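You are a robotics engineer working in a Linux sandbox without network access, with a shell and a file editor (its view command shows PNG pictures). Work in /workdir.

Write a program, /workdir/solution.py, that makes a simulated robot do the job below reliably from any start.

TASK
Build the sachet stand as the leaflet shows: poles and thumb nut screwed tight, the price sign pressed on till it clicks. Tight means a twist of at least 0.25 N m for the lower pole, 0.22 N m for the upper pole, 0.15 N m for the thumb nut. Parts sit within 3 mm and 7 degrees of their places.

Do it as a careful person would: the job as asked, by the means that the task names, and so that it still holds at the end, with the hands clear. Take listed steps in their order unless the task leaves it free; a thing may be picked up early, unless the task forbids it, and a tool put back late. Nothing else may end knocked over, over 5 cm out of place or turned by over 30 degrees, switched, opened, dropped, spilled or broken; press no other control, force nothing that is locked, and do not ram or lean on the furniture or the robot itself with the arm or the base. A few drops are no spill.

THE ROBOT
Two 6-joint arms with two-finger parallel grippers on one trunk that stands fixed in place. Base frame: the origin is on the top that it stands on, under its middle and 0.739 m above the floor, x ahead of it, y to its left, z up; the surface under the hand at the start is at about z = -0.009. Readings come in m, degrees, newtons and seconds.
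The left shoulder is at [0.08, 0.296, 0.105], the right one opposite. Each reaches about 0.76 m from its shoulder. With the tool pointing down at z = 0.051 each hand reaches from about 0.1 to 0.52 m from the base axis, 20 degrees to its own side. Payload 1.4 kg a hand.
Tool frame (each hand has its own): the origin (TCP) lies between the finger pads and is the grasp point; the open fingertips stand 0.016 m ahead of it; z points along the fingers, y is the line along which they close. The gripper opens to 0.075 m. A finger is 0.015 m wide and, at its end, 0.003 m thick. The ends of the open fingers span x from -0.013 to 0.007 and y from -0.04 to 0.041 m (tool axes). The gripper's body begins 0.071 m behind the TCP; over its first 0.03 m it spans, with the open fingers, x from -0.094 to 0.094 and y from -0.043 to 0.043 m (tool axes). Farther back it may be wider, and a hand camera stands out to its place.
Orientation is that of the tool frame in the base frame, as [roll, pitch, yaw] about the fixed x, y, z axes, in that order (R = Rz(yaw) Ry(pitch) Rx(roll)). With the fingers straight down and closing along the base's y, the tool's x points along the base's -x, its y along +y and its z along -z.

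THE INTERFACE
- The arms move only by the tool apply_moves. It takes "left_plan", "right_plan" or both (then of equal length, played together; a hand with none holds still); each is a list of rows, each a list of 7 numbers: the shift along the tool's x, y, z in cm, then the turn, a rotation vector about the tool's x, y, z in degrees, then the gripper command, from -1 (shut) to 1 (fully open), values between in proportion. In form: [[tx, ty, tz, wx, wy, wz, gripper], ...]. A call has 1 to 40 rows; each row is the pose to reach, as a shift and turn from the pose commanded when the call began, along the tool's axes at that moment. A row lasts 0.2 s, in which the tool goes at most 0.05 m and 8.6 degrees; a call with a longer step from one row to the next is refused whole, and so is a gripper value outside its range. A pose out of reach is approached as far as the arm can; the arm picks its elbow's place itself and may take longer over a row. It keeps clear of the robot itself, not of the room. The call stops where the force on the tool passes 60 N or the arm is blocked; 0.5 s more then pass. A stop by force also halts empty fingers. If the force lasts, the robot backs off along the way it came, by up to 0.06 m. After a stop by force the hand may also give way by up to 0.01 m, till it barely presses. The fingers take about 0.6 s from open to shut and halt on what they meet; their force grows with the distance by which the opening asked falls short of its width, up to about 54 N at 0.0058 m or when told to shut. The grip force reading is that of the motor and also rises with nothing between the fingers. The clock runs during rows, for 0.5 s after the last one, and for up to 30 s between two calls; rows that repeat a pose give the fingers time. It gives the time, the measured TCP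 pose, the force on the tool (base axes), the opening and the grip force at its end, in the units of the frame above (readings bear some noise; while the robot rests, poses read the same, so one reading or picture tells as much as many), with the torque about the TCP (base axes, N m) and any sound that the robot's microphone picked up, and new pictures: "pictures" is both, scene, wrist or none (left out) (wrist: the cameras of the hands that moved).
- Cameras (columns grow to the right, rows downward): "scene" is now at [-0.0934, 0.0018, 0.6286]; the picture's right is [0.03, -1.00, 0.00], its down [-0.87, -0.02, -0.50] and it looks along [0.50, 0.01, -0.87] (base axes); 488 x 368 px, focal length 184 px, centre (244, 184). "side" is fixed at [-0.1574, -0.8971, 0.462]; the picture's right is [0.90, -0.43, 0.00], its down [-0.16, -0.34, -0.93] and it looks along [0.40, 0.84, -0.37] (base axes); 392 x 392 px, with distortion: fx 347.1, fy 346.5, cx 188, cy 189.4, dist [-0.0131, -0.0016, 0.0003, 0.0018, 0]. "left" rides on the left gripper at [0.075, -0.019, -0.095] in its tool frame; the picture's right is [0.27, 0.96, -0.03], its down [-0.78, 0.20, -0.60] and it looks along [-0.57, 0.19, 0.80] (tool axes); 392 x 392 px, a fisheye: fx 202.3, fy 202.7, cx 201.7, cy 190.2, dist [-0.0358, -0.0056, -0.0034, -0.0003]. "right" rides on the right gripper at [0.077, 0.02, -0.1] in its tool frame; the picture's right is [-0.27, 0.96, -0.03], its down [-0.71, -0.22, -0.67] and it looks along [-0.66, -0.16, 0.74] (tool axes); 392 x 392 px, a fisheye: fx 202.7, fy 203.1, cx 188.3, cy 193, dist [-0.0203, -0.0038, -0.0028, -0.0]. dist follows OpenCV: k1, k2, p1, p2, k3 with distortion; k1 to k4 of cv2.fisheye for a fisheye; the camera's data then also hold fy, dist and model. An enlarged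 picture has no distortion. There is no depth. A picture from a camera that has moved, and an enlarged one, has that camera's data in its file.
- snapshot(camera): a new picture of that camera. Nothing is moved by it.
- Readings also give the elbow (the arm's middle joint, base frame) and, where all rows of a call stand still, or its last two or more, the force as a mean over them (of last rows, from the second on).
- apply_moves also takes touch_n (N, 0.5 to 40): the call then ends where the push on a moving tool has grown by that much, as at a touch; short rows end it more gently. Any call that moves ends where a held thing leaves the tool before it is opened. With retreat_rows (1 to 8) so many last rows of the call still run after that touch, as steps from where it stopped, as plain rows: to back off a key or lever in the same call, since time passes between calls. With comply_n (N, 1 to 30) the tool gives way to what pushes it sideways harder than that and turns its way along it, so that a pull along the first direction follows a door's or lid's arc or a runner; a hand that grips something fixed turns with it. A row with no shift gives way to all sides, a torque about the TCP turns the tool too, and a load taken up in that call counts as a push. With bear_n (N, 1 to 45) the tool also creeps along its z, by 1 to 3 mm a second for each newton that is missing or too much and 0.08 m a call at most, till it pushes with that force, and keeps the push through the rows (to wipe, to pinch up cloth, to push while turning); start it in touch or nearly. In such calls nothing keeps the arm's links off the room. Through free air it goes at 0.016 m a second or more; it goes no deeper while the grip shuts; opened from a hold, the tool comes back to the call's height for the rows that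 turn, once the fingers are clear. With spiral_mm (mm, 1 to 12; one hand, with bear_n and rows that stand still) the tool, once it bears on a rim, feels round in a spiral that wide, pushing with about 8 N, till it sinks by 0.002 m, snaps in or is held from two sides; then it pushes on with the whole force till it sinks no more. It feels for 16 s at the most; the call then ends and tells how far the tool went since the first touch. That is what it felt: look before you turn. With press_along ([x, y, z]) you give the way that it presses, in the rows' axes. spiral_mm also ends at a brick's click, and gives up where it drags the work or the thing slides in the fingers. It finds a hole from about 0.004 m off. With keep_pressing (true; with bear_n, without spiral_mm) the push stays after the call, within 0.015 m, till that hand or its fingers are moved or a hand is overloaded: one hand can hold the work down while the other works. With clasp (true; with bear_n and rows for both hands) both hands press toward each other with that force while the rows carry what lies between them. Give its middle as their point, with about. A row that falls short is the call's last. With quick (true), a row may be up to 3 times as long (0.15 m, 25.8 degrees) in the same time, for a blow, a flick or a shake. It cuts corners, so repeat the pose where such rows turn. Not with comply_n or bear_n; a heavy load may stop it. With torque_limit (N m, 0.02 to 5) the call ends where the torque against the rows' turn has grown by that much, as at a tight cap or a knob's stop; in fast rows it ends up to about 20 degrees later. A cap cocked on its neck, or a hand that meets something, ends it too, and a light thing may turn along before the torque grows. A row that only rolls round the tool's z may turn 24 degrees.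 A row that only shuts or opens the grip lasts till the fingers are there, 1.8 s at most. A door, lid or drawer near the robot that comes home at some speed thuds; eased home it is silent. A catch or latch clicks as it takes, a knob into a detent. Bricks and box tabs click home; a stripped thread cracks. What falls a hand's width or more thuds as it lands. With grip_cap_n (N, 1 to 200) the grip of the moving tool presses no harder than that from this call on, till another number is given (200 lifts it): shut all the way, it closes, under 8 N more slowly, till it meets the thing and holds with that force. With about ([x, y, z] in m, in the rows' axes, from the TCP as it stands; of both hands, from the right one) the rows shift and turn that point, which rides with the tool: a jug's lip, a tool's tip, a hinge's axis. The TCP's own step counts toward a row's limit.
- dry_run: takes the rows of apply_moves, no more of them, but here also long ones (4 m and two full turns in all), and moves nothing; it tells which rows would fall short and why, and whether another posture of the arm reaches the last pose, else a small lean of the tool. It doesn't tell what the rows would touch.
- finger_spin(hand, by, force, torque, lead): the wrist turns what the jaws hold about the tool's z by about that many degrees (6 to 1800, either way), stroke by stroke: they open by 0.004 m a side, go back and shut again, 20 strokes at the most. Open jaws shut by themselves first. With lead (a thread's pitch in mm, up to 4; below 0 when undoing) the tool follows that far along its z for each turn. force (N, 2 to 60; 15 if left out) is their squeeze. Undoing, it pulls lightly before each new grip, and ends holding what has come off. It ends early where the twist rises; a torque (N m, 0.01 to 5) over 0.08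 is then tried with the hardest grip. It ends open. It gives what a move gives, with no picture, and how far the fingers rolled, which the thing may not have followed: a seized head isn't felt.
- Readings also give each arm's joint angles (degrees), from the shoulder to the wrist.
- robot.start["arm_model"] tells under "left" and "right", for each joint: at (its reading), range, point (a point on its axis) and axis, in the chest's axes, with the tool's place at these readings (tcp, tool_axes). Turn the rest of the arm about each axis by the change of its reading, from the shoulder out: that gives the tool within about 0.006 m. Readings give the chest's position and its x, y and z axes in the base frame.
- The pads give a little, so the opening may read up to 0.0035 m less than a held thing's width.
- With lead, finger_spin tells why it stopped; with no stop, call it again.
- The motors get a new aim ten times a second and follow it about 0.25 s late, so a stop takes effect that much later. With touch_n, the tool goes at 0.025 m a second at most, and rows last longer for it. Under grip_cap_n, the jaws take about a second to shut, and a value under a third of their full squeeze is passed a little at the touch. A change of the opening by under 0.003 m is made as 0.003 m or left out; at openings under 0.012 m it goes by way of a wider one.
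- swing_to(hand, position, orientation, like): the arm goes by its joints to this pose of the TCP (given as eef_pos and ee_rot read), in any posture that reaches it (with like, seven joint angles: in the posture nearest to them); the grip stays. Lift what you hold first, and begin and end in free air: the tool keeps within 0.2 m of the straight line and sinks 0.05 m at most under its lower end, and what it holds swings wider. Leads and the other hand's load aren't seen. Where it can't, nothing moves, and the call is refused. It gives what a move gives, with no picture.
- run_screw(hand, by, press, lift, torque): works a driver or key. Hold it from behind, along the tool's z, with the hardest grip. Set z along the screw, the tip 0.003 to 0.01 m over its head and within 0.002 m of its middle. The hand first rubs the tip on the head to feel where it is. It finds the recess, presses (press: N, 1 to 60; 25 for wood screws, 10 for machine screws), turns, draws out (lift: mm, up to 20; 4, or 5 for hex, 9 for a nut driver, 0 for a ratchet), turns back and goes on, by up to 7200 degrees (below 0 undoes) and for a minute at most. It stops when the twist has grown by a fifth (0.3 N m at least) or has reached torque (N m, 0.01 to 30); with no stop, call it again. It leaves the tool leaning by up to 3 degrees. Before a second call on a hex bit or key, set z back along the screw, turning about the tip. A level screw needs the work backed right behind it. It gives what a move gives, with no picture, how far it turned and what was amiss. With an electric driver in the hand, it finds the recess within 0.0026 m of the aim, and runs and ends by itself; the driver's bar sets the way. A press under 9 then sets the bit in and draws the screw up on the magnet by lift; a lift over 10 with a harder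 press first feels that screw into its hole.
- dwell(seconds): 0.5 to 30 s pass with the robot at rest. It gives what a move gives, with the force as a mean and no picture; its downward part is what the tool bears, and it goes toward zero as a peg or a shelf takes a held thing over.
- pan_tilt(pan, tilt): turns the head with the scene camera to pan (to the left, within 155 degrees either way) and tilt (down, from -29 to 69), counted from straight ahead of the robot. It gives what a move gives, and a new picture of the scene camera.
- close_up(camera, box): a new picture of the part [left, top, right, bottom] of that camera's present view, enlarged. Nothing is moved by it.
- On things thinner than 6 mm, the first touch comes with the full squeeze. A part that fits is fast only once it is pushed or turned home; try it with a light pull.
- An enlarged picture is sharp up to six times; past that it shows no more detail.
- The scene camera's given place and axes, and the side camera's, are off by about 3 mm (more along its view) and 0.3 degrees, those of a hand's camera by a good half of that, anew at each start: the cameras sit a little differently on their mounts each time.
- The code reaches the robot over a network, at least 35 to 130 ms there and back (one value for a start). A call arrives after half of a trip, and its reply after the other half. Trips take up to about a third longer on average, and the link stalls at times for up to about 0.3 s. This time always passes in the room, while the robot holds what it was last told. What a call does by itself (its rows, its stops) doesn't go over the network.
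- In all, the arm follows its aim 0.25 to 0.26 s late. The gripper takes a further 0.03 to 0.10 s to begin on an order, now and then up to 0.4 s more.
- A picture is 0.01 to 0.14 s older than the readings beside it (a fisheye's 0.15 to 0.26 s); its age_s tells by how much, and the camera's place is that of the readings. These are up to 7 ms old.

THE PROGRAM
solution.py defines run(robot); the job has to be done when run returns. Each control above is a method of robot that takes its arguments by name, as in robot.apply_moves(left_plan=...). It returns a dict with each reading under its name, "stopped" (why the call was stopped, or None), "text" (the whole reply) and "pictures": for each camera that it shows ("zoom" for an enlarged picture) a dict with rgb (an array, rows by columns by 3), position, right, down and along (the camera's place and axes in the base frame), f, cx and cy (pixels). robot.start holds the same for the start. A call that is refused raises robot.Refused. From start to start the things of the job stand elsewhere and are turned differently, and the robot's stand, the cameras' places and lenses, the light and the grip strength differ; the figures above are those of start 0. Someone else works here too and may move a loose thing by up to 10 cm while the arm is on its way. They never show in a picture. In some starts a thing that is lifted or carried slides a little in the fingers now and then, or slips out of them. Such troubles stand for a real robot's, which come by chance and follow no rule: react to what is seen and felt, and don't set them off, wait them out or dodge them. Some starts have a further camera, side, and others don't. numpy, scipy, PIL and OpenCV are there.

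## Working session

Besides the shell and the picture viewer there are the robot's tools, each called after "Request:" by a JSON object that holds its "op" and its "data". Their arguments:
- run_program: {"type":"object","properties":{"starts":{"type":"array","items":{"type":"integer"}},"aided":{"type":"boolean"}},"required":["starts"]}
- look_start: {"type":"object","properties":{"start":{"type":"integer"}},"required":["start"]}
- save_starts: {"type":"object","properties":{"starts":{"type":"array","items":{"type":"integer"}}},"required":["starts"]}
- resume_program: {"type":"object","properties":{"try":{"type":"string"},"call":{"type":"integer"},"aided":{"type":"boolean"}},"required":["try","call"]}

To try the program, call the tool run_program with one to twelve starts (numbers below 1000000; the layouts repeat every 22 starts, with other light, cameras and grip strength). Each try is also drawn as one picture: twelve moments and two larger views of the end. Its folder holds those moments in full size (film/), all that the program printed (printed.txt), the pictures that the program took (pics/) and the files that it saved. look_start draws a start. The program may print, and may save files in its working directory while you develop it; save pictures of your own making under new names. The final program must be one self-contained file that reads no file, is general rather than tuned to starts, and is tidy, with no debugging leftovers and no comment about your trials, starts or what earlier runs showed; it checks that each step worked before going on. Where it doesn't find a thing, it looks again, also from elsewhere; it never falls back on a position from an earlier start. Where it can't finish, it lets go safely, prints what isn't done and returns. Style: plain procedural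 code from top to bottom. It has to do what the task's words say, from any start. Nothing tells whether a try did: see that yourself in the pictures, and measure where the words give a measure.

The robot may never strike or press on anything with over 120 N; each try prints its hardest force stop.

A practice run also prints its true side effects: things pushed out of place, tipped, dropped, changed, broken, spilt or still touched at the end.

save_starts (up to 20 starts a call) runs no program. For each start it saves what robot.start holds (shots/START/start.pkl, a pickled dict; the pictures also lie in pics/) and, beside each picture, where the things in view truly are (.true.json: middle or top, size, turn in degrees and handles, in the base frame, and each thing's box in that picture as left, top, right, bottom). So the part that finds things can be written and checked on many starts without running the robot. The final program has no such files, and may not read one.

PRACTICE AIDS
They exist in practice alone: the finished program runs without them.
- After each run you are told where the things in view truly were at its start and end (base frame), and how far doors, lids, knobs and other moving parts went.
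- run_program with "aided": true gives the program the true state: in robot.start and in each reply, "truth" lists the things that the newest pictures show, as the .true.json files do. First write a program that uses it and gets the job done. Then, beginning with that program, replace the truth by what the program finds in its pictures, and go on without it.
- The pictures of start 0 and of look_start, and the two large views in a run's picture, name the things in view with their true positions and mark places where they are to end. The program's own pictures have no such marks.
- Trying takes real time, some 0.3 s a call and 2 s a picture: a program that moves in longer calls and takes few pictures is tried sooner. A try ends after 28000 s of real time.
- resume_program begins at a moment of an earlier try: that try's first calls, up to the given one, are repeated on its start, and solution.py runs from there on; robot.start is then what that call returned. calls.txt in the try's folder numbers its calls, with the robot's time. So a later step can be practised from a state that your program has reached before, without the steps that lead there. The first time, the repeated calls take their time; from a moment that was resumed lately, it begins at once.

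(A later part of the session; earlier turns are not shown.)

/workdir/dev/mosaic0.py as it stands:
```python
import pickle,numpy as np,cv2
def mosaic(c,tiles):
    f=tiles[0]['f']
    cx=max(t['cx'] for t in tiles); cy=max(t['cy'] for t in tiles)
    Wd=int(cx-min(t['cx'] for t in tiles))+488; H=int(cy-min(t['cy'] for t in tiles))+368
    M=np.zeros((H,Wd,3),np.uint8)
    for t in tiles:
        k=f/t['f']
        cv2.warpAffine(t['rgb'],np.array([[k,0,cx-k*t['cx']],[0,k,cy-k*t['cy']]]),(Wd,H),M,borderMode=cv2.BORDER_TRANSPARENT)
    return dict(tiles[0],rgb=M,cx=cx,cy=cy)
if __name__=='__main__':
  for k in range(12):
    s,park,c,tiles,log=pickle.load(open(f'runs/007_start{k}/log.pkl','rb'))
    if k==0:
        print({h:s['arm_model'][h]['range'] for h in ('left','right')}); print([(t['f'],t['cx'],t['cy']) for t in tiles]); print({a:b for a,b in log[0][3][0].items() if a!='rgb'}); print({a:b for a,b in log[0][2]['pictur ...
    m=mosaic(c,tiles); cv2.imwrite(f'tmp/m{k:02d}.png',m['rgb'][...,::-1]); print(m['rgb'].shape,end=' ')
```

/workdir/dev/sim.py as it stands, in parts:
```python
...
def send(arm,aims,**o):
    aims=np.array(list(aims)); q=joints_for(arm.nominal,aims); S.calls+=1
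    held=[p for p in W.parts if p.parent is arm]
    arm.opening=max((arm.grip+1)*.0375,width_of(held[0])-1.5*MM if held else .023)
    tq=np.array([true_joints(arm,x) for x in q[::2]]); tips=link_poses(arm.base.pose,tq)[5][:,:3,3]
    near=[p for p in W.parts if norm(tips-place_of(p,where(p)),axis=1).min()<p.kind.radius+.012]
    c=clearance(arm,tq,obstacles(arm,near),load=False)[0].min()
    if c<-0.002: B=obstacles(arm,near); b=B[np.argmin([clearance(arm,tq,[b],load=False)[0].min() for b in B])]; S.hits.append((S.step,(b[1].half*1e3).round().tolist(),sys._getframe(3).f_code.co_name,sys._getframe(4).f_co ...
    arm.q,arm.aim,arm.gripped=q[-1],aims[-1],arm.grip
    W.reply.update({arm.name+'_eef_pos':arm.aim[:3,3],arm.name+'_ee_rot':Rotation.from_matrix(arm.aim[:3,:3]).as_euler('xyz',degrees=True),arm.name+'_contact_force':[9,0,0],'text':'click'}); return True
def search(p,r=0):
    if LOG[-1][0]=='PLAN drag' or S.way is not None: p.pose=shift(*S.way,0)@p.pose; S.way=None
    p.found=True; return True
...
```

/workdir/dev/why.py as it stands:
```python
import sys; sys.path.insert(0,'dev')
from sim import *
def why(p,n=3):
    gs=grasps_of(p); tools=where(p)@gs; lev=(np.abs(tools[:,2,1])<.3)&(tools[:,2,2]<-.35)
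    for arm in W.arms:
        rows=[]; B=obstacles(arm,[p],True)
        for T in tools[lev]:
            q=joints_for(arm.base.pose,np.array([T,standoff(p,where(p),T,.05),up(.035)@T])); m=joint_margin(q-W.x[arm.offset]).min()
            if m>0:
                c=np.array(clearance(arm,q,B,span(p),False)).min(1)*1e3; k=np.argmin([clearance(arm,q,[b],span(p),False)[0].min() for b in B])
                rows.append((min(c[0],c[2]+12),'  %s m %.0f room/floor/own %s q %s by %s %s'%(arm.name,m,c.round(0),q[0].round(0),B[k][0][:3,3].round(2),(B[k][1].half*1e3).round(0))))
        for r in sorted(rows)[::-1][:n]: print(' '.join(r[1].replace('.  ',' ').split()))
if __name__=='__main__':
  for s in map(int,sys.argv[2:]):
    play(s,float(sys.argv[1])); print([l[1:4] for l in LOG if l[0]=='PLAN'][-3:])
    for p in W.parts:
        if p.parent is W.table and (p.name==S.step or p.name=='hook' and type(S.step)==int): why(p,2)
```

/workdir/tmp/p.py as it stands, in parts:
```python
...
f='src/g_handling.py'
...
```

```bash
cd /workdir && cat src/g_find.py
```

```text
# ---------------------------------------------------------------- finding

CELL = 0.0025
PLAN = np.stack(np.meshgrid(np.arange(-0.06, 0.72, CELL), np.arange(-0.78, 0.84, CELL), 0, indexing="ij"), -1)[:, :, 0]
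FOOT_PLATE = kind("steel", [disc(69.5, 17.5, 18)])
SIGN_BASE = kind("red", KINDS["sign"].solids, [ring(4, 33)])
SURE = {"steel": 0.5, "white": 0.5, "blue": 0.48}
FRESH, AWRY = spread((3, 3, 0.2), (0.1, 0.1, 8)), spread(4, (10, 10, 8))


def panorama():
    """The head's view of the table, joined from enlarged pictures."""
    height, width = W.scene.lens["rgb"].shape[:2]
    boxes = [np.array([x, y, x + 0.25, y + 0.25]) * [width, height, width, height] for x in (0.02, 0.257, 0.494, 0.73) for y in (0.29, 0.53)]
    tiles = [W.robot.close_up(camera="scene", box=box.astype(int).tolist())["pictures"]["zoom"] for box in boxes]
    whole = dict(tiles[0], rgb=np.zeros((int(1.94 * height), int(3.8 * width), 3), np.uint8))
    for tile in tiles:
        k = whole["f"] / tile["f"]
        fitting = np.array([[k, 0, whole["cx"] - k * tile["cx"]], [0, k, whole["cy"] - k * tile["cy"]]])
        cv2.warpAffine(tile["rgb"], fitting, whole["rgb"].shape[1::-1], whole["rgb"], borderMode=cv2.BORDER_TRANSPARENT)
    return developed(W.scene, whole)


def from_above(view):
    """The picture laid on the table's plan, with x along its rows; NaN where it doesn't reach."""
    pixels = pixels_of(view, carry(relation(W.table, view.camera)[0], PLAN.reshape(-1, 3)))
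    return cv2.remap(cv2.GaussianBlur(view.rgb, (0, 0), 1), pixels.reshape(len(PLAN), -1, 2).astype(np.float32), None,
                     cv2.INTER_LINEAR, borderValue=(np.nan,) * 3)


def straight_edge(plan, facing, length, xs, ys):
    """The pose, within these bounds, of the best edge of this length beyond which it gets brighter, and its score (-1 to 1)."""
    level, best = np.log(plan.mean(2) + 25), []
    inside = (PLAN[..., :2] > [xs[0], ys[0]]).all(2) & (PLAN[..., :2] < [xs[1], ys[1]]).all(2)
    for angle in facing + np.arange(-25, 25.1, 0.7):
        across, along = turn("z", angle)[:2, :2].T
        rise = (across[0] * cv2.Sobel(level, -1, 0, 1, ksize=5) + across[1] * cv2.Sobel(level, -1, 1, 0, ksize=5)) / 128
        line = np.zeros((2 * int(length / CELL / 2) + 1,) * 2, np.float32)
        cv2.line(line, *[tuple(np.round(len(line) // 2 * (1 + way * along[::-1])).astype(int).tolist()) for way in (-1, 1)], 1)
        score = np.where(inside, cv2.filter2D(np.nan_to_num(np.clip(rise / 0.02 - 1, -1, 1)), -1, line / line.sum()), -1)
        best.append((shift(*PLAN.reshape(-1, 3)[score.argmax()]) @ turn("z", angle), score.max()))
    return max(best, key=lambda edge: edge[1])


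def map_room(view):
    """Find the side wall and the leaflets, which lean back from their lower edges."""
    plan = from_above(view)
    wall, score = straight_edge(plan, 90, 0.4, (0.3, 0.5), (0.3, 0.82))
    W.scenery = [(wall, block((8, 60), (-900, 900), (-50, 1200)))] * int(score > -0.3)
    dbg('WALL', score, wall[:2, 3], heading(wall[:, 0]))
    left = 0.45
    for _ in range(2):
        edge, score = straight_edge(plan, 0, 0.4, (0.3, 0.6), (left - 0.65, left))
        dbg('LEAFLET', score, edge[:2, 3], heading(edge[:, 0]))
        W.scenery += [(edge @ turn("y", 35), block((-3, 150), (-212, 212), (0, 320)))] * int(score > 0.2)
        left = edge[1, 3] - 0.45
    W.scenery += [(arm.nominal, block((-38, 38), (-102, 102), (0, 25))) for arm in W.arms]


def hidden(camera, points, pose=None):
    """Whether the robot or a known thing stands between the camera, here or at a pose, and each of these points of the table."""
    eye = inverse(where(camera) if pose is None else pose)
    rays, depth = carry(eye @ where(W.table), points), np.ones(len(points))
    for T, solids, _ in blockers(camera, None) + [(where(W.table) @ T, [body], False) for T, body, *_ in W.scenery + MAST[:1]]:
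        for body in solids:
            depth = np.minimum(depth, entry_depth(body.planes @ inverse(eye @ T), rays))
    return depth < 1


def map_clutter(view):
    """Take whatever else is coloured or brighter than the table for a low obstacle."""
    plan = np.nan_to_num(from_above(view))
    grey = plan.mean(2).clip(0, 255).astype(np.uint8)
    busy = (grey > 1.3 * cv2.medianBlur(grey, 41) + 12) | (np.max([tint(plan, colour) for colour in PAINTS], axis=0) > 0.33)
    covered = hidden(W.scene, PLAN[1::3, 1::3].reshape(-1, 3)).reshape(len(PLAN[1::3]), -1)
    covered = cv2.dilate(cv2.resize(covered.astype(np.uint8), grey.shape[::-1]) | (grey == 0), np.ones((7, 7)))
    outlines = cv2.findContours(cv2.dilate(busy.astype(np.uint8), np.ones((3, 3))), cv2.RETR_EXTERNAL, cv2.CHAIN_APPROX_NONE)[0]
    W.clutter = [(T, body) for T, body in W.clutter if hidden(W.scene, T[None, :3, 3])[0]]
    for line in outlines:
        (column, row), radius = cv2.minEnclosingCircle(line)
        if 2.2 < radius < 55 and cv2.contourArea(line) > 0.8 * radius ** 2 and covered[line[:, 0, 1], line[:, 0, 0]].mean() < 0.5:
            W.clutter.append((shift(*PLAN[round(row), round(column)]), disc(radius * CELL / MM, 0, 20, sides=8)))


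def resting(part, rotation):
    """The pose in which a part, so turned, lies on the plane z = 0 with its middle over the origin."""
    corners = carry(scaled(rotation), np.vstack([body.corners for body in part.kind.bodies]))
    return shift(*-carry(scaled(rotation), part.kind.middle[None])[0, :2], -corners[:, 2].min()) @ rotation


def tipped(part, angle):
    """The rest of a part that has tipped over by this angle."""
    return resting(part, turn("y", abs(angle) / 40) @ turn("x", angle) if part.name == "hook" else turn("y", angle))


def on_plane(view, pixels, height):
    """The points at a height over the table that these pixels show."""
    eye = relation(view.camera, W.table)[0]
    rays = rays_of(view, pixels) @ eye[:3, :3].T
    return eye[:3, 3] + rays * (height - eye[2, 3]) / rays[:, 2:]


def guesses(view, part, spots):
    """Scored poses near the spots where the part's outline lies on edges of the picture, for each way that it can rest."""
    shape, eye = FOOT_PLATE if part.name == "foot" else part.kind, relation(W.table, view.camera)[0]
    slope = slopes(view, shape.colour, 2) @ [1, 1j]
    grain = slope ** 2 / (np.abs(slope) ** 2 + (0.05 if shape.colour in HUES else 0.02) ** 2)
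    long = part.name == "hook" or part.name.endswith("pole")
    rests = [(angle, tipped(part, angle)) for angle in {"foot": [0], "hook": [0, 90, -90]}.get(part.name, [0, 90])]
    for spot, seen in zip(spots, carry(eye, spots + [0, 0, 0.012])):
        pixel, reach = pixels_of(view, seen[None])[0], 0.024 * view.f / seen[2]
        (left, top), (right, bottom) = (np.maximum([pixel - reach, pixel + reach], 0) / 2).astype(int)
        near = grain[top:bottom, left:right]
        if near.size and (np.abs(near).mean() > 0.03 or part.name == "foot"):
            across = np.angle(near.sum()) / 2
            way = heading(np.subtract(*on_plane(view, np.array([pixel, pixel + [-np.sin(across), np.cos(across)]]), 0.012)))
            for angle, rest in rests:
                for yaw in [0] if not angle and part.name != "hook" else [way, way + 180] if long else range(0, 180, 30):
                    pose = shift(*spot) @ turn("z", yaw) @ rest
                    edges = outline(view, shape, eye @ pose, [], 60)
                    if edges.share > 0.5:
                        moved, score = best_shift(view, edges, np.eye(2) * (reach / 3) ** 2)
                        middle = carry(scaled(pose), shape.middle[None])
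                        step = on_plane(view, pixels_of(view, carry(eye, middle)) + moved, middle[0, 2]) - middle
                        yield score, shift(*step[0]) @ pose


def place_of(part, pose):
    return carry(scaled(pose), part.kind.middle[None])[0]


def is_open(view, part, places):
    """Whether the camera sees each of these places in front of the room and apart from the known parts that have this one's colour."""
    taken = [(relation(other, W.table)[0], body, size()) for other in W.parts for body in other.kind.bodies
             if other.found and hue_of(other.kind.colour) == hue_of(part.kind.colour)]
    rays = relation(view.camera, W.table)[0][:3, 3] - places
    points = places + np.arange(-0.02, 0.24, 0.005)[:, None, None] * rays / rays[:, 2:]
    return np.r_[distance_to(taken, points), distance_to([(T, body, 1) for T, body in W.scenery], points[4:]) + 3 * MM].min(0) > 5 * MM


def times_refuted(pose, name):
    """How often a closer look has found no such part in this place."""
    return sum(norm(place_of(part, pose) - place) < 0.025 for part in W.parts if part.name == name for place in part.refuted)


def shows_marks(fit):
    return fit is not None and fit.edges.mark.any() and fit.weight[fit.edges.mark].mean() > 0.25


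def lodged(view, part, pose, overlap=3 * MM):
    """The pose moved along the line of sight till the part rests on the table or on a known part, and its distance from such parts."""
    middle, corners = place_of(part, pose), carry(scaled(pose), part.kind.corners)
    ray = relation(view.camera, W.table)[0][:3, 3] - middle
    steps = (np.arange(20 if part.lost else 1) * 2 * MM - corners[:, 2].min())[:, None] * ray / ray[2]
    others = [(relation(other, W.table)[0], body, size()) for other in W.parts if other.found for body in other.kind.bodies]
    room = distance_to(others, np.r_[corners, (corners + middle) / 2, [middle]] + steps[:, None]).min(1)
    first = np.argmax(room > np.r_[-overlap, np.full(len(room) - 1, -1 * MM)])
    return shift(*steps[first]) @ pose, room[first]


def is_coloured(view, fit):
    inside = ((fit.edges.pixels + fit.edges.pixels.mean(0)) / 2).astype(int)
    return max(np.median(tint(view.rgb[None, inside[:, 1], inside[:, 0]], colour)) for colour in PAINTS) > 0.35


def merit(fit):
    return fit.support * fit.share ** 0.3 if fit and fit.share > 0.45 else 0


def refined(view, part, pose):
    """A guess fitted to the picture. A part that has got lost and now touches another may lean on it."""
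    eye, pose = relation(view.camera, W.table)[0], lodged(view, part, pose)[0]
    reset(part, W.table, pose, FRESH)
    fit = match(view, part, spread((2, 2, 0), (0, 0, 15)), 10) if part.name == "hub" else match(view, part, LYING, 2)
    if not merit(fit) or part.kind.colour not in HUES and is_coloured(view, fit):
        return Record(name=part.name, score=0, pose=pose, awry=False)
    spin = turn("z", heading((eye @ fit.pose @ inverse(pose))[:, 0]))
    pose, room = lodged(view, part, shift(*place_of(part, eye @ fit.pose)) @ spin @ shift(*-place_of(part, pose)) @ pose)
    awry = part.lost and room < 1.5 * MM
    if part.lost and room < 0.012:
        reset(part, W.table, pose, FRESH)
        leaning = match(view, part, 1.5 * AWRY, 40)
        if merit(leaning) > merit(fit) + 0.05:
            tilted, room = lodged(view, part, eye @ leaning.pose, 8 * MM)
            if room < 4 * MM:
                fit, pose, awry = leaning, tilted, True
    score, upright = merit(fit) + 0.03 * pose[2, 2] + 0.05 * (part.name == "upper pole") - 0.05 * awry, pose[2, 2] > 0.7
    dbg('MARK', part.name, round(score, 2), pose[:3, 3], fit.edges.mark.any() and round(fit.weight[fit.edges.mark].mean(), 2), round(fit.weight[~fit.edges.mark].mean(), 2))
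    if upright and part.name == "sign":
        pose = pose @ tipped(part, 180 * shows_marks(match(view, Record(**dict(vars(part), pose=pose, kind=SIGN_BASE)), LYING)))
    elif upright and part.name == "hub" and not shows_marks(fit):
        score, pose = fit.weight[~fit.edges.mark].mean() - 0.25, pose @ tipped(part, 180)
    elif upright and part.name == "collar" and not shows_marks(fit):
        score -= 0.3
    return Record(name=part.name, score=score, pose=pose, awry=awry)


def with_stud(view, foot, score, pose):
    """A guess at the foot's plate, checked against its stud as long as that is bare."""
    pose = pose @ turn("z", heading(foot.pose[:, 0]))
    if len(stand()) == 1:
        reset(foot, W.table, pose, LYING)
        score = (score + merit(match(view, foot, LYING))) / 2
    return Record(name=foot.name, score=score, pose=pose, awry=False)


def sightings(view, part, spots):
    """The best of the guesses that differ from each other, each with its score and its pose on the table."""
    tried, ranked = [], sorted(guesses(view, part, spots), key=lambda guess: -guess[0])
    for score, pose in itertools.compress(ranked, ranked and is_open(view, part, np.array([place_of(part, pose) for _, pose in ranked]))):
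        alike = [other for other in tried if norm(place_of(part, other) - place_of(part, pose)) < 0.02]
        if score > 0.2 and len(alike) < 6 and all(norm(gap(other, pose)[3:]) > 20 * DEG for other in alike):
            tried.append(pose)
            yield with_stud(view, part, score, pose) if part.name == "foot" else refined(view, part, pose)
            if len(tried) == (48 if part.name == "hook" else 12):
                return


def missing():
    return [part for part in W.parts if not part.found and part.parent is W.table]


def adopt(view, part, option):
    """Take a sighting for the part, if the picture bears it out. Only a plain one counts as sure without a closer look."""
    reset(part, W.table, option.pose, AWRY if option.awry else FRESH)
    part.awry, part.play = option.awry, AWRY if option.awry else LYING
    part.found = any(other.parent is part for other in W.parts) or judge(view, part) is not False
    part.sure = option.pose[2, 2] > 0.99 and (part.kind.colour not in HUES or view.camera is W.scene and not part.lost)
    if part.found:
        W.clutter = [(T, body) for T, body in W.clutter if norm((T[:3, 3] - place_of(part, part.pose))[:2]) > body.half[0]]
    return part.found


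def scan(view, spots, lenience=0.0):
    """Look for all missing parts at those of the spots that the picture shows. Returns which it shows, and the doubtful sightings."""
    pixels, doubtful = pixels_of(view, carry(relation(W.table, view.camera)[0], spots)), []
    for colours in HUES, ("white", "steel"), ("steel",):
        shown = ((pixels > 0) & (pixels < view.rgb.shape[1::-1])).all(1) & ~hidden(view.camera, spots + [0, 0, 0.02])
        sought = {part.name: part for part in missing() if part.kind.colour in colours}
        options = [option for part in sought.values() for option in sightings(view, part, spots[shown])]
        for option in options:
            option.score -= 0.08 * times_refuted(option.pose, option.name)
        for option in sorted(options, key=lambda option: -option.score):
            part = next((part for part in missing() if part.name == option.name), None)
            if part and is_open(view, part, place_of(part, option.pose)[None])[0]:
                if option.score < SURE.get(part.kind.colour, 0.6) - lenience or not adopt(view, part, option):
                    doubtful.append((option.score, place_of(part, option.pose)))
                dbg('OPTION', part.name, round(option.score, 2), option.pose[:3, 3], round(heading(option.pose[:, 0])), option.pose[2, :3], option.awry, part.found)
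    return shown, doubtful


def peek(spots, interest, axis=(0, 0, 0)):
    """A picture from a hand, placed so that it shows as many of the interesting spots as can be and looks square across the axis."""
    def worth(good, eyes):
        rays = eyes[..., :3, 3] - interest @ spots / interest.sum()
        return good @ interest / (1 + norm(rays, axis=-1) + (rays @ axis / 0.1) ** 2)

    options = []
    for arm in W.arms:
        for q, good in itertools.islice(zip(*viewpoints(arm, spots, worth, 0.17)), 20):
            eye = link_poses(arm.base.pose, q)[5] @ arm.camera.pose
            options.append((worth(good & ~hidden(arm.camera, spots + [0, 0, 0.01], eye), eye), arm, q, spots[good]))
    for _, arm, q, places in sorted(options, key=lambda option: -option[0]):
        if len(places) and travel(arm, q):
            return close_up(arm.camera, carry(relation(W.table, arm.camera)[0], places), 0.02)
    return None


def stud_length(view, pose):
    """How many mm of something narrow stand out beyond the end of a pole's body that has this pose in the camera's axes."""
    side = np.cross(pose[:3, 2], pose[:3, 3])
    axis = carry(scaled(pose), np.outer(np.arange(74, 92, 0.5), [0, 0, MM]))
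    points = axis[:, None] + np.outer(np.arange(-11, 11.1, 0.5), side / norm(side) * MM)
    pixels = pixels_of(view, points.reshape(-1, 3)).reshape(len(axis), -1, 2).astype(np.float32)
    texture = norm(cv2.remap(slopes(view, "grey", 2), pixels / 2, None, cv2.INTER_LINEAR), axis=2) + 0.002
    return np.log(texture[:, 13:-13].mean(1) / texture[:, np.r_[:9, -9:0]].mean(1) / 1.5).clip(0, 0.5).sum()


def examine(part):
    """Make sure from near by how a part lies: on which of its faces, and a pole which way round. False if it isn't there."""
    before = Record(pose=part.pose, awry=part.awry)
    spot = place_of(part, part.pose) * [1, 1, 0]
    view = peek(spot + ring(part.kind.radius + 0.01, 0.01, 8)[1:], np.ones(8), part.pose[:3, 2] * part.name.endswith("pole"))
    if view and part.name.endswith("pole"):
        fit, flip = match(view, part, 2 * FRESH, 6), up(74 * MM * size()) @ turn("y", 180)
        dbg('STUD', fit and (stud_length(view, fit.pose), stud_length(view, fit.pose @ flip)))
        if fit and part.name == "lower pole" and stud_length(view, fit.pose @ flip) > stud_length(view, fit.pose):
            reset(part, W.table, part.pose @ flip, part.play)
        loosen(part, FRESH)
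        if judge(view, part, draws=6) is False and not times_refuted(part.pose, part.name):
            return refute(part)
    elif view:
        part.found = False
        scan(view, spot[None], 0.1)
        if not part.found:
            reset(part, W.table, before.pose, FRESH)
    part.found = part.sure = True
    return True


def table_spots():
    spots = PLAN[::12, ::12].reshape(-1, 3)
    reach = np.min([norm(spots - arm.nominal[:3, 3], axis=1) for arm in W.arms], axis=0)
    return spots[(reach < 0.64) & (spots[:, 1] > -0.62) & (distance_to([(T, body, 1) for T, body in W.scenery] + MAST, spots + [0, 0, 0.01]) > 0)]


def search(part, rounds=9):
    """Look for a missing part from the head, and then from the hands where it is likely to be or the head can't see."""
    dbg('SEARCH', part.name)
    spots = table_spots()
    prior = 1 + 4 * (norm((spots - where(part)[:3, 3])[:, :2], axis=1) < 0.13)
    interest = prior.astype(float)
    for count in range(rounds):
        for arm in W.arms * (count < 2):
            travel(arm, lookout(arm, count), 1)
        view = panorama()
        shown, doubtful = scan(view, spots, 0.02 * count)
        map_clutter(view)
        if part.found:
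            return True
        interest = np.minimum(interest, np.where(shown, 0.05, 99) * prior)
        if count == 1:
            for score, place in doubtful:
                interest[norm(spots - place, axis=1).argmin()] += 60 * score ** 2
        view = count and peek(spots, interest)
        if view:
            interest[scan(view, spots, 0.02 * count)[0]] *= 0.02
    return part.found


def survey():
    """Raise the arms, find the room and the parts, and learn the arms' errors."""
    for arm in W.arms:
        stops = [arm.q, arm.q - [0, 20, 0, 0, 0, 0], lookout(arm, 0)]
        follow(arm, np.vstack([between(arm, a, b, 0.03, 5) for a, b in zip(stops, stops[1:])]))
    W.head.pose = lens_pose(order("pan_tilt", pan=3, tilt=60)["pictures"]["scene"])
    view = panorama()
    map_room(view)
    scan(view, table_spots())
    map_clutter(view)
    for arm in W.arms:
        relax(arm)
    for arm in W.arms:
        calibrate(arm, 4)
        park(arm)
    map_room(view)
    for part in W.parts:
        if not part.found:
            search(part)
```

```bash
cd /workdir && sed -i "s/load=False/loaded=False/g; s/PLAN drag/PLAN push/g" dev/sim.py && grep -n "def load" -A12 dev/lib.py && time ./sim2 0 24 0
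```

```text
3:def load(upto='z'):
4-    G={}
5-    for f in sorted(glob.glob('/workdir/src/?_*.py')):
6-        if os.path.basename(f)[0]<=upto: exec(compile(open(f).read(),f,'exec'),G)
7-    return G
8-NAMES={'stand foot':'foot','collar':'collar','slotted hub':'hub','hook arm':'hook','hub cover':'cover','lower pole':'lower pole','upper pole':'upper pole','thumb nut':'nut','price sign':'sign'}
9-def true_scale(truth):
10-    N={'stand foot':[140,140,42],'hook arm':[74],'slotted hub':[58],'upper pole':[25,25,126.7],'lower pole':[25,25,84]}
11-    a=b=0
12-    for t in truth:
13-        for n,s in zip(N.get(t['name'],[]),t['size']): a+=n*s*1000;b+=n*n
14-    return a/b
15-def draw(view,fits,k=1.0,label=''):
0 picks 19 drags 0 [ 8.   0.3 -0. ] cpu 6  
1 picks 18 drags 0 [ 8.    0.36 -0.01] cpu 6  
2 picks 19 drags 0 [8.   0.29 0.02] cpu 6  
3 picks 77 drags 0 [8.   0.32 0.01] cpu 14  retry:6 FAIL 6 [([0.127, 0.279], 76, 0)] 
4 picks 18 drags 0 [ 8.    0.33 -0.02] cpu 6  
5 picks 18 drags 0 [ 8.    0.34 -0.01] cpu 5  
6 picks 19 drags 0 [ 8.    0.37 -0.  ] cpu 7  
7 picks 23 drags 1 [8.   0.34 0.  ] cpu 8  
8 picks 22 drags 1 [ 8.    0.29 -0.  ] cpu 7  [('upper pole', [4.0, 4.0, 5.0], 'go_to', 'pick', -3)]
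9 picks 22 drags 0 [8.   0.31 0.01] cpu 10  
10 picks 22 drags 0 [ 8.    0.29 -0.01] cpu 12  
11 picks 18 drags 0 [8.   0.39 0.02] cpu 7  
12 picks 19 drags 0 [ 8.    0.34 -0.03] cpu 6  
13 picks 22 drags 1 [8.   0.3  0.03] cpu 7  
14 picks 21 drags 0 [ 8.    0.33 -0.  ] cpu 6  
15 picks 17 drags 0 [ 8.    0.29 -0.01] cpu 9  
16 picks 19 drags 0 [ 8.    0.33 -0.01] cpu 6  
17 picks 19 drags 0 [8.   0.31 0.  ] cpu 7  
18 picks 24 drags 1 [ 8.    0.33 -0.01] cpu 9  
19 picks 19 drags 0 [ 8.    0.29 -0.01] cpu 6  
20 picks 22 drags 0 [8.   0.34 0.  ] cpu 7  
21 picks 20 drags 0 [8.   0.29 0.01] cpu 7  
22 picks 20 drags 0 [7.   0.33 0.  ] cpu 8  
23 picks 23 drags 1 [8.   0.3  0.03] cpu 7  
real	1m34.169s
user	2m58.389s
sys	0m1.114s
```

```bash
cd /workdir && cat src/f_motion.py
```

```text
# ---------------------------------------------------------------- moving

def beads(link, start, end, radius, count):
    return [(link, *point, radius) for point in np.linspace(start, end, count)]


def finger_beads():
    rows = [(13, -3, 2, 3), (8, -8, 3, 3), (2, -13, 4, 3.2), (-6, -19, 4, 4), (-16, -26, 4, 5.5), (-28, -35, 4, 7.5), (-44, -50, 4, 10),
            (-60, -72, 5, 11)]
    return np.array([(x, radius * 0.7 - 0.6, z, radius) for z, back, count, radius in rows for x in np.linspace(7 - radius, back, count)]) * MM


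FINGER_BEADS = finger_beads()
ARM_BEADS = np.array(
    beads(1, (0, 0, 70), (0, 0, 264), 55, 5) + beads(2, (30, 0, 45), (245, 0, 60), 52, 6) + beads(3, (0, 0, -40), (0, 0, -74), 44, 2)
    + beads(3, (35, 0, -70), (60, 0, -70), 40, 2) + beads(5, (-44, 0, -170), (-44, 0, -105), 35, 4)
    + beads(5, (0, 0, -125), (60, 0, -118), 16, 4) + beads(5, (88, -18, -110), (88, 18, -110), 23, 2)
    + [bead for x in (-81, -56, -30, -4) for bead in beads(5, (x, -31, -83), (x, 31, -83), 16, 4)])
OPEN_HAND = [(5, body) for body in hand_solids(75, 3)]
MAST = [(np.eye(4), disc(50, 0, 100), 1), (shift(0, 0, 0.1) @ turn("y", -14), disc(30, 0, 600), 1)]

# The robot keeps these beads of the left arm (the right one's are mirrored) out of its trunk and of the arm's own first two links.
OWN_BEADS = np.array(
    [(2, 120, 0, 60, 30), (2, 173, 0, 57, 28), (2, 234, 0, 20, 37), (2, 283, 0, 30, 44), (3, -12, 0, -78, 30), (3, 77, 0, -25, 35),
     (5, 83, -19, -113, 26), (5, 103, -15, -93, 7)]
    + [(5, x, side * y, z, radius) for side in (-1, 1) for x, y, z, radius in
       [(0, 56, -61, 19), (5, 45, -27, 16), (2, 41, 12, 16), (-36, 37, -29, 25), (-80, 50, -62, 26), (-50, 20, -66, 50)]])
TRUNK = [(shift(0.007, 0, 0), disc(32, 0, 70), 1), (MAST[1][0] @ shift(-0.007, 0, 0), disc(10, 0, 600), 1),
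         *[(shift(0.061, y, 0), block((-29, 29), (-102, 102), (0, 51)), 1) for y in (-0.3, 0.3)]]
FIRST_LINKS = [[(np.eye(4), block((-34, 34), (-24, 24), (65, 147)), 1), (shift(0.018, 0, 0), disc(39, 90, 120), 1)],
               [(np.eye(4), block((-32, 32), (-12, 12), (-20, 300)), 1)]]


def things(spared):
    """What stands on and round the table, as (pose, body, growth)."""
    return [(where(W.table) @ T, body, 1) for T, body in W.scenery + W.clutter] + [
        (where(part), body, size()) for part in W.parts for body in part.kind.bodies
        if part.found and not any(part is other for other in spared)]


def obstacles(arm, spared, parked=False):
    """Everything that this arm must not touch; the other arm is taken where it is, or else as parked."""
    bodies = things([*spared] + [part for part in W.parts if part.parent is arm])
    other = other_arm(arm)
    links = link_poses(other.base.pose, parking(other) if parked else true_joints(other, other.q))
    return bodies + [(links[k], body, 1) for k, body in ARM_SOLIDS + OPEN_HAND]


def distance_to(bodies, points):
    """How far each point is from the nearest of the bodies; 0.2 m at the most."""
    flat = points.reshape(-1, 3).T.astype(np.float32, order="C")
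    nearest, low, high = np.full(flat.shape[1], 0.2, np.float32), flat.min(1), flat.max(1)
    for T, body, growth in bodies:
        middle = T[:3, 3] + T[:3, :3] @ body.middle * growth
        if norm(middle - middle.clip(low, high)) < norm(body.half) + 0.12:
            x, y, z = np.abs(np.float32(T[:3, :3].T) @ (flat - np.float32(middle)[:, None]))
            x, y, z = (value - float(half * growth) for value, half in zip((np.sqrt(x * x + y * y), 0, z) if body.turned else (x, y, z), body.half))
            outside = np.sqrt(np.maximum(x, 0) ** 2 + np.maximum(y, 0) ** 2 + np.maximum(z, 0) ** 2)
            nearest = np.minimum(nearest, outside + np.minimum(np.maximum(np.maximum(x, y), z), 0))
    return nearest.reshape(points.shape[:-1])


def own_room(arm, links, load):
    """For each set of link poses, how far the arm and the beads of its load are from where the robot would meet itself."""
    groups = [(k, OWN_BEADS[OWN_BEADS[:, 0] == k, 1:] * [1, arm.side, 1, 1] * MM) for k in (2, 3, 5)] + [(5, group + [0, 0, 0, 0.012]) for group in load]
    points = np.concatenate([carry(links[k], group[:, :3]) for k, group in groups], axis=1)
    room, wrist = distance_to(TRUNK, points), len(groups[0][1])
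    for link, bodies in zip(links, FIRST_LINKS):
        room[:, wrist:] = np.minimum(room[:, wrist:], distance_to(bodies, carry(inverse(link), points[:, wrist:])))
    ahead_of_shoulder = (inverse(links[0]) @ links[4])[:, 0, 3] - 0.04
    return np.minimum((room - np.concatenate([group[:, 3] for _, group in groups])).min(1), ahead_of_shoulder)


def clearance(arm, q, bodies, opening=None, loaded=True):
    """For each set of true joint angles, the least distance to the bodies, to the table and to the robot itself."""
    q = np.atleast_2d(q)
    links = link_poses(arm.base.pose, q)
    finger = FINGER_BEADS + [0, (arm.opening if opening is None else opening) / 2, 0, 0]
    load = [carry(scaled(part.pose), part.kind.corners[::max(3, len(part.kind.corners) // 24) | 1]) @ np.eye(3, 4)
            for part in W.parts if part.parent is arm and loaded]
    groups = [(k, ARM_BEADS[ARM_BEADS[:, 0] == k, 1:] * MM) for k in (1, 2, 3, 5)] + [(5, np.vstack([finger, finger * [1, -1, 1, 1], *load]))]
    points = np.concatenate([carry(links[k], group[:, :3]) for k, group in groups], axis=1)
    radii = np.concatenate([group[:, 3] for _, group in groups])
    own = np.minimum(own_room(arm, links, load) + 5 * MM, own_room(arm, link_poses(arm.nominal, q - W.x[arm.offset]), []))
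    return [(distance_to(bodies, points) - radii).min(1), (points[..., 2] - W.table.pose[2, 3] - radii).min(1), own]


def other_arm(arm):
    return W.arms[arm is W.arms[0]]


def true_joints(arm, q):
    return q + joint_errors(arm, q) @ W.x


def read_joints(arm, q):
    """What the motors read when the joints truly stand at q."""
    return q - joint_errors(arm, q) @ W.x


def order(control, **arguments):
    """Run one of the robot's controls and take in its readings."""
    W.reply = getattr(W.robot, control)(**arguments)
    for sound in re.findall(r"\b(click|snap|pop)\b", W.reply["text"].partition("heard")[2].partition("\n")[0]):
        W.clicked = sound != "pop"
    for arm in W.arms:
        note_joints(arm, joints_for(arm.nominal, read_pose(W.reply, arm.name)))
        arm.opening = W.reply[arm.name + "_grip_width"]
    return W.reply


def send(arm, aims, **options):
    """Command the tool through these poses, one a row where a row can go so far. False if the robot stopped on the way."""
    aims = list(aims)
    while aims:
        rows, row = [], np.zeros(6)
        while aims and len(rows) < 40 and norm(row[3:]) < 140 * DEG:
            step = gap(np.eye(4), inverse(arm.aim) @ aims[0]) - row
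            excess = max(1, norm(step[:3]) / 0.045, norm(step[3:]) / (8 * DEG))
            row, aims = row + step / excess, aims if excess > 1 else aims[1:]
            rows.append([*(row[:3] * 100).tolist(), *(row[3:] / DEG).tolist(), arm.grip])
        reply = order("apply_moves", **{arm.name + "_plan": rows}, **options)
        arm.aim, arm.gripped = arm.aim @ nudged(np.eye(4), row), arm.grip
        if reply["stopped"] or "out of reach" in reply["text"]:
            short = norm((read_pose(reply, arm.name) - arm.aim)[:3, 3]) > 0.02
            relax(arm)
            if reply["stopped"] or short:
                return False
    return True


def between(arm, start, end, stride, swivel):
    """Joint angles from start (left out) to end, such that the tool goes so far (m, degrees) at most from one to the next."""
    tools = link_poses(arm.nominal, np.linspace(start, end, 13))[5]
    steps = np.array([gap(A, B) for A, B in zip(tools, tools[1:])])
    count = 12 * max(norm(steps[:, :3], axis=1).max() / stride, norm(steps[:, 3:], axis=1).max() / (swivel * DEG))
    return np.linspace(start, end, int(max(count, np.abs(end - start).max() / (1.5 * swivel))) + 2)[1:]


def follow(arm, path, rest=1, free=True, **options):
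    """Lead the motors along a path of joint angles, aiming as far ahead of it as their friction holds them back."""
    start = last = arm.q
    lead, sense, aims = joints_for(arm.nominal, arm.aim) - start, np.zeros(6), []
    for q in path:
        going, (back, forth) = np.abs(q - last) > 0.08, friction(arm, q)
        sense, last = np.where(going, np.sign(q - last), sense), np.where(going, q, last)
        lead = np.where(going, np.where(sense > 0, forth, back), lead)
        aims.append(np.clip(q + lead, *JOINT_RANGE))
    if not send(arm, link_poses(arm.nominal, np.array(aims + aims[-1:] * rest))[5], **options):
        return False
    short = np.clip(path[-1] - arm.q, -0.4, 0.4)
    if free and rest and not options and norm(W.reply[arm.name + "_contact_force"]) < 6:
        arm.drag = np.clip(arm.drag + np.array([sense < 0, sense > 0]) * short * 0.5, -0.7, 0.7)
    return True


def raised(arm, q, rise, back=0):
    """Joint angles that lift the tool from q and draw it back along its fingers."""
    return joints_for(arm.nominal, shift(0, 0, rise) @ link_poses(arm.nominal, q)[5] @ shift(0, 0, -back))


def route(arm, goal):
    """Stops for the true joint angles on a way to the goal that keeps clear of everything, or None."""
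    ends, bodies = np.array([true_joints(arm, arm.q), goal]), obstacles(arm, ())
    tight, places = np.array(clearance(arm, ends, bodies)) - 1.5 * MM, link_poses(arm.nominal, ends)[5][:, :3, 3]

    def clear(start, end):
        path = between(arm, start, end, 0.02, 8)
        away = norm(link_poses(arm.nominal, path)[5][:, None, :3, 3] - places, axis=2)
        wanted = (np.minimum(tight[:, None], 12 * MM) + 0.15 * np.maximum(away - 0.04, 0)).min(2)
        wanted[2] = min(tight[2].min(), 15 * MM)
        return (clearance(arm, path, bodies) >= np.minimum(wanted, 22 * MM)).all()

    trees = [[[q]] for q in ends]
    ideas, stops = [detours(arm, tree) for tree in trees], list(ends) if clear(*ends) else None
    for side in [0, 1] * 300:
        if stops:
            break
        way, q = next(ideas[side])
        q = np.clip(q, *(JOINT_RANGE + [[3], [-3]] + W.x[arm.offset]))
        if not np.isnan(q).any() and clear(way[-1], q):
            trees[side].append(way + [q])
            nearest = sorted(trees[1 - side], key=lambda other: norm((other[-1] - q)[:5]))[:4]
            stops = next(((way + [q] + other[::-1])[::1 - 2 * side] for other in nearest if clear(q, other[-1])), None)
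    for k in range(len(stops or ()) - 2, 0, -1):
        if clear(stops[k - 1], stops[k + 1]):
            del stops[k]
    return stops and stops[1:]


def travel(arm, goal, rest=3):
    """Bring the arm through free air to these true joint angles."""
    stops = route(arm, goal)
    if stops is None:
        return False
    stops = [read_joints(arm, stop) for stop in stops]
    whole = follow(arm, np.vstack([between(arm, a, b, 0.032, 5) for a, b in zip([arm.q] + stops, stops)]), rest)
    dbg('MISS', np.abs(arm.q - stops[-1]).max().round(1), rest)
    if whole and np.abs(arm.q - stops[-1]).max() > 1.5:
        relax(arm)
    return whole


def parking(arm):
    """Joint angles that fold the arm out of the other's way."""
    return np.array([-12.0, -25, 85, 80, 0, 0])


def viewpoints(arm, places, worth, height):
    """Free postures with the tool above a height, best first, and which of the places the hand's camera faces from each."""
    q = W.random.uniform([-110, -20, 60, 20, -45, -110], [60, 40, 125, 85, 45, 110], (5000, 6)) * [arm.side, 1, 1, 1, 1, 1]
    tools = link_poses(arm.base.pose, q)[5]
    eyes = tools @ arm.camera.pose
    seen = carry(inverse(eyes), places)
    distance = norm(seen, axis=2)
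    good = (seen[..., 2] > 0.7 * distance) & (seen[..., 1] < -0.05 * distance) & (distance < 0.42)
    keep = np.argsort(-worth(good, eyes) * (tools[:, 2, 3] > height), kind="stable")[:300]
    keep = keep[np.min(clearance(arm, q[keep], obstacles(arm, ())), axis=0) > 0.055]
    return q[keep], good[keep]


def calibrate(arm, views):
    """Look at the coloured parts from very different postures, which shows the errors of the arm and of its camera."""
    parts = [part for part in W.parts if part.found and part.kind.colour in PAINTS]
    places, done = np.array([where(part)[:3, 3] for part in parts]).reshape(-1, 3), [true_joints(arm, arm.q)]
    q, good = viewpoints(arm, places, lambda good, _: np.minimum(good.sum(1), 4), 0.1)
    worth = np.minimum(good.sum(1), 4)
    for _ in range(min(3 * views, len(q))):
        best = np.argmax(worth * np.min([norm((q - other) * [1, 2, 1, 1, 1.5, 0.6], axis=1) for other in done], axis=0))
        worth[best] = 0
        if len(done) <= views and travel(arm, q[best]):
            done.append(q[best])
            distance = norm(places - where(arm.camera)[:3, 3], axis=1)
            for k in sorted(np.flatnonzero(good[best]), key=lambda k: (parts[k].name == "hook", distance[k]))[:4]:
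                look(arm.camera, parts[k], draws=8 * (len(done) < 4))


def friction(arm, q):
    """By how many degrees each joint trails its aim at q, going backward and going forward."""
    reach = 0.79 * np.sin(q[1] * DEG) + 0.5 * np.sin((q[1] + q[2] - 14) * DEG)
    hand = 0.13 * np.sin((180 - q[1] - q[2] - q[3]) * DEG)
    band = [0.3, 0.3 + 0.9 * abs(reach + hand), 0.95, 0.5 + 5.5 * abs(hand), 0.62 + 0.7 * abs(np.sin(q[4] * DEG)), 0.52]
    return np.outer([-1, 1], band) - [0, 0.05, 0.15, 0, 0, 0] + arm.drag


def relax(arm):
    """Command the pose that the tool has got to, so that it presses on nothing and the command is known."""
    pose = read_pose(W.reply, arm.name)
    with contextlib.suppress(W.robot.Refused):
        order("swing_to", hand=arm.name, position=W.reply[arm.name + "_eef_pos"], orientation=W.reply[arm.name + "_ee_rot"])
    arm.aim = pose


def park(arm):
    return np.abs(true_joints(arm, arm.q) - parking(arm)).max() < 3 or travel(arm, parking(arm), 0)


def allowed(arm, tool):
    """Whether the robot lets the tool go to a true pose near its own body; a pose that it refuses is barred from then on."""
    q = joints_for(arm.base.pose, tool)
    if min(clearance(arm, q, obstacles(arm, W.parts))[::2]) > 0.04:
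        return True
    folded = read_joints(arm, q) + [-arm.side, -1, 2, 2, 0, 0]
    steps = [gap(np.eye(4), inverse(arm.aim) @ T) for T in link_poses(arm.nominal, np.linspace(arm.q, folded, 7))[5]]
    rows = [[*(step[:3] * 100).tolist(), *(step[3:] / DEG).tolist(), arm.grip] for step in steps[1:]]
    try:
        answer = W.robot.dry_run(**{arm.name + "_plan": rows})["text"]
    except W.robot.Refused:
        return True
    if "last pose" in answer and "body" in answer:
        arm.barred.append(q)
        return False
    return True


def lookout(arm, choice):
    """Joint angles that leave the head a good view of the table; the two choices hide different spots."""
    return np.array([[-15.0 if arm.side > 0 else 0.0, 0, 60, 80, 0, 0], [12.0 * arm.side, -30, 85, 80, 0, 0]][choice])


def detours(arm, ways):
    """Ideas for leading one of these ways on by a stop: first straight up or back from their start, then at random."""
    start = ways[0][0]
    for way in (0.04, 0), (0, 0.06), (0.1, 0), (0.05, 0.09), (0.2, 0):
        yield ways[0], raised(arm, start, *way)
    while True:
        way = ways[W.random.integers(len(ways))]
        yield way, way[-1] - [0, 22, 0, 0, 0, 0]
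        yield way, way[-1] * [1, 0, 0, 0, 0, 1] + W.random.uniform([0, -35, 55, 30, 0, 0], [0, 10, 110, 85, 0, 0])
        yield way, way[-1] + W.random.normal(0, [8, 8, 10, 15, 15, 25]) * W.random.uniform(0.3, 2)
```

```bash
cd /workdir && ls runs | awk -F_ '{a[$1]=a[$1]" "$2} END{for(k in a) print k,a[k]}' | sed 's/start//g' | sort | tail -14; cat dev/why2.py | head -30; cat dv
```

```text
017  0 2 6
018  0 2 3 6
019  11 3 7 9
020  22 23 24 25 26 27 28 29 30 31 32 33
021  25
022  44 45 46 47 48 49 50 51 52 53 54 55
023  66 67 68 69 70 71 72 73 74 75 76 77
024  66 67 69 75 76 77
025  66 67 73 75 76 77
026  88 89 90 91 92 93 94 95 96 97 98 99
027  88 90 92 93 95 96 97 98
028  88 90 92 93 96 97
029  12 13 14 15 16 17 18 19 20 21
030  0 1
import sys; sys.path.insert(0,'dev')
exec(open('solution.py').read())
exec(open('dev/why.py').read().split("from sim import *")[1].split("if __name__")[0])
dbg=print
restore(None,sys.argv[1])
for a in W.arms: a.barred=[]
xy=np.array(sys.argv[2:4],float); p=min([p for p in W.parts if p.found],key=lambda p:norm(place_of(p,where(p))[:2]-xy))
print(p.name,where(p)[:3,3].round(3),heading(where(p)[:,0]),tilt_of(p,where(p)),[a.base.pose[:3,3].round(3).tolist() for a in W.arms]); why(p)
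#!/bin/bash
# dv run from to [pattern]
f=$(ls -d /workdir/runs/$1*|head -1)/dbg.txt
awk -v a=$2 -v b=$3 '{n=substr($1,2)+0; if ($1 ~ /^\[/) k=n; if (k>=a && k<=b) print}' $f | grep -E "${4:-.}" | sed -E "s/apply_moves \{'(l|r)[a-z]*_plan': /mv \1 /; s/  +/ /g; s/, /,/g; s/\[ /[/g; s/ \]/]/g; s/([^0-9])0\.([0-9])/\1.\2/g" | cut -c1-${5:-260}
```

```bash
cd /workdir && cat dev/why.py; for r in 020_start25 022_start47 023_start69 026_start91; do echo $r; ./dv $r 0 9999 'PLAN' 120 | grep -E 'hook' | awk '{printf "%s | ", $0} END{print ""}' | cut -c1-900; done
```

```text
import sys; sys.path.insert(0,'dev')
from sim import *
def why(p,n=3):
    gs=grasps_of(p); tools=where(p)@gs; lev=(np.abs(tools[:,2,1])<.3)&(tools[:,2,2]<-.35)
    for arm in W.arms:
        rows=[]; B=obstacles(arm,[p],True)
        for T in tools[lev]:
            q=joints_for(arm.base.pose,np.array([T,standoff(p,where(p),T,.05),up(.035)@T])); m=joint_margin(q-W.x[arm.offset]).min()
            if m>0:
                c=np.array(clearance(arm,q,B,span(p),False)).min(1)*1e3; k=np.argmin([clearance(arm,q,[b],span(p),False)[0].min() for b in B])
                rows.append((min(c[0],c[2]+12),'  %s m %.0f room/floor/own %s q %s by %s %s'%(arm.name,m,c.round(0),q[0].round(0),B[k][0][:3,3].round(2),(B[k][1].half*1e3).round(0))))
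        for r in sorted(rows)[::-1][:n]: print(' '.join(r[1].replace('.  ',' ').split()))
if __name__=='__main__':
  for s in map(int,sys.argv[2:]):
    play(s,float(sys.argv[1])); print([l[1:4] for l in LOG if l[0]=='PLAN'][-3:])
    for p in W.parts:
        if p.parent is W.table and (p.name==S.step or p.name=='hook' and type(S.step)==int): why(p,2)
020_start25
[573] PLAN hook 2.4 left -.97 [.26 .26 -0. 1.] | [574] PLAN hook 1.4 left -.87 [.36 .28 -0. 1.] | [575] PLAN hook 1.1 left -.97 [.33 .25 -0. 1.] | [576] PLAN hook 1.1 left -.77 [.28 .23 -0. 1.] | [577] PLAN hook 1.0 left -.87 [.25 .33 -0. 1.] | [578] PLAN hook .9 left -1.0 [.33 .18 -0. 1.] | [579] PLAN hook .5 left -1.0 [.43 .29 -0. 1.] | [580] PLAN hook .5 left -.94 [.34 .17 -0. 1.] | [581] PLAN hook .4 left -.97 [.25 .24 -0. 1.] | [603] PLAN hook none | [603] PLAN hook 2.4 left -.97 [.17 .1 -0. 1.] | [604] PLAN hook 1.9 left -.87 [.34 .33 -0. 1.] | [605] PLAN hook 1.1 left -.97 [.3 .33 -0. 1.] | [606] PLAN hook 1.1 left -.77 [.24 .2 -0. 1.] | [607] PLAN hook 1.0 left -.87 [.28 .26 -0. 1.] | [608] PLAN hook .9 left -1.0 [.34 .32 -0. 1.] | [609] PLAN hook .5 left -.94 [.42 .32 -0. 1.] | [610] PLAN hook .5 left -1.0 [.38 .18 -0. 1.] | [611] PLAN hook .4 left -.97 [.28 .35 -0. 1.] | [612] 
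022_start47

023_start69
[393] PLAN hook 2.4 left -.97 [.29 .25 -0. 1.] | [394] PLAN hook none 2.437566126145276 0 | [394] PLAN hook 2.0 left -.87 [.33 .17 -0. 1.] | [395] PLAN hook none 1.960371153032328 1 | [395] PLAN hook 1.0 left -.77 [.37 .14 -0. 1.] | [396] PLAN hook none 1.0124200112925577 2 | [396] PLAN drag hook 7.257653835273536 right [.07 -0.] [-.59 .47 -.65] | [398] PLAN hook .9 left -1.0 [.26 .27 -0. 1.] | [399] PLAN hook none .8797885707854153 3 | [399] PLAN hook .5 left -.94 [.37 .32 -0. 1.] | [400] PLAN hook none .5406443062571549 4 | [400] PLAN hook .5 left -.97 [.32 .32 -0. 1.] | [401] PLAN hook none .5140665376173096 5 | [401] PLAN drag hook 7.307949016638727 right [.06 -.04] [-.6 .4 -.69] | [402] PLAN hook .4 left -1.0 [.36 .29 -0. 1.] | [403] PLAN hook none .41912127983148706 6 | [403] PLAN hook .4 left -.97 [.35 .15 -0. 1.] | [404] PLAN hook none .38946223638839284 7 | [404] PLAN hook .1 le
026_start91
[559] PLAN hook 2.4 left -.97 [.25 .29 -0. 1.] | [560] PLAN hook none 2.390401842922415 0 | [560] PLAN hook 1.4 left -.87 [.28 .2 -0. 1.] | [561] PLAN hook none 1.3515593898804559 1 | [561] PLAN hook none .9879240861291397 2 | [561] PLAN drag hook 7.256778830839532 right [.07 -0.] [-.59 .47 -.65] | [563] PLAN hook 1.0 left -.77 [.31 .2 -0. 1.] | [564] PLAN hook none .9845009857420731 3 | [564] PLAN hook .8 left -1.0 [.4 .16 -0. 1.] | [565] PLAN hook none .8242704530257099 4 | [565] PLAN hook .5 left -.97 [.32 .25 -0. 1.] | [566] PLAN hook none .5060082488893128 5 | [566] PLAN drag hook 7.3062972668017006 right [.07 -0.] [-.6 .4 -.69] | [567] PLAN hook .5 left -.94 [.41 .33 -0. 1.] | [568] PLAN hook none .5020798479240365 6 | [568] PLAN hook none None 7 | [568] PLAN hook none None 8 | [589] PLAN hook none None 9 | [589] PLAN hook none None 10 | [589] PLAN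 hook none None 11 | [589] PLAN dr
```

```bash
cd /workdir && for r in 022_start47 023_start69 026_start91; do echo $r; tail -3 runs/$r/printed.txt | cut -c1-300;  ./dv $r 0 9999 'PLAN (hook|drag)' 100 | grep -v none | tail -6; done; python - <<'E'
import pickle,glob
for r in ['007_start3','020_start25','022_start47','023_start69','026_start91']:
    print(r, [f.split('/')[-1] for f in sorted(glob.glob(f'runs/{r}/*'))][:8])
E
```

```text
022_start47
Not done: nut
Not done: sign
calls 480 real s 1264
023_start69
s hook 57 1; x 1 428; s hook 711 1; x 6 739; s hook 739 1; s hook 780 1; s hook 815 1; s hook 849 1; x 6 873; s hook 873 1; The sachet stand is built.
calls 1239 real s 2938
[934] PLAN hook 2.1 left -.0 [.22 .32 0. 0.]
[936] PLAN hook 2.0 left -.0 [.37 .22 0. 0.]
[937] PLAN hook .9 left -.0 [.2 .22 0. 0.]
[960] PLAN hook 3.3 left -.0 [.33 .33 0. 0.]
[980] PLAN hook 4.3 left -.59 [.42 .29 -0. .98]
[1011] PLAN hook 4.8 left -.81 False
026_start91
x 1 592; s hook 874 1; x 6 901; s hook 901 1; s hook 936 1; The sachet stand is built.
calls 1187 real s 3080
[899] PLAN drag hook 7.278091204926884 right [.04 -.06] [-.64 .39 -.67]
[900] PLAN drag hook 6.513265600109012 right [.07 -0.] [.06 .5 -.86]
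[924] PLAN hook 2.3 left -.97 [.25 .21 -0. 1.]
[926] PLAN hook 1.3 left -.87 [.24 .24 -0. 1.]
[927] PLAN drag hook 6.707039283775487 right [.06 -.04] [-.28 .47 -.84]
[949] PLAN hook 3.5 left -.81 False
007_start3 ['calls.txt', 'film', 'film.png', 'log.pkl', 'pics', 'printed.txt', 'solution.py']
020_start25 ['calls.txt', 'ck_0056.pkl', 'ck_0089.pkl', 'ck_0189.pkl', 'ck_0243.pkl', 'ck_0438.pkl', 'ck_0536.pkl', 'ck_0573.pkl']
022_start47 ['calls.txt', 'ck_0069.pkl', 'ck_0105.pkl', 'ck_0234.pkl', 'ck_0289.pkl', 'ck_0325.pkl', 'ck_0361.pkl', 'ck_0397.pkl']
023_start69 ['calls.txt', 'ck_0069.pkl', 'ck_0109.pkl', 'ck_0236.pkl', 'ck_0355.pkl', 'ck_0393.pkl', 'ck_0428.pkl', 'ck_0498.pkl']
026_start91 ['calls.txt', 'ck_0058.pkl', 'ck_0091.pkl', 'ck_0410.pkl', 'ck_0521.pkl', 'ck_0559.pkl', 'ck_0592.pkl', 'ck_0661.pkl']
```

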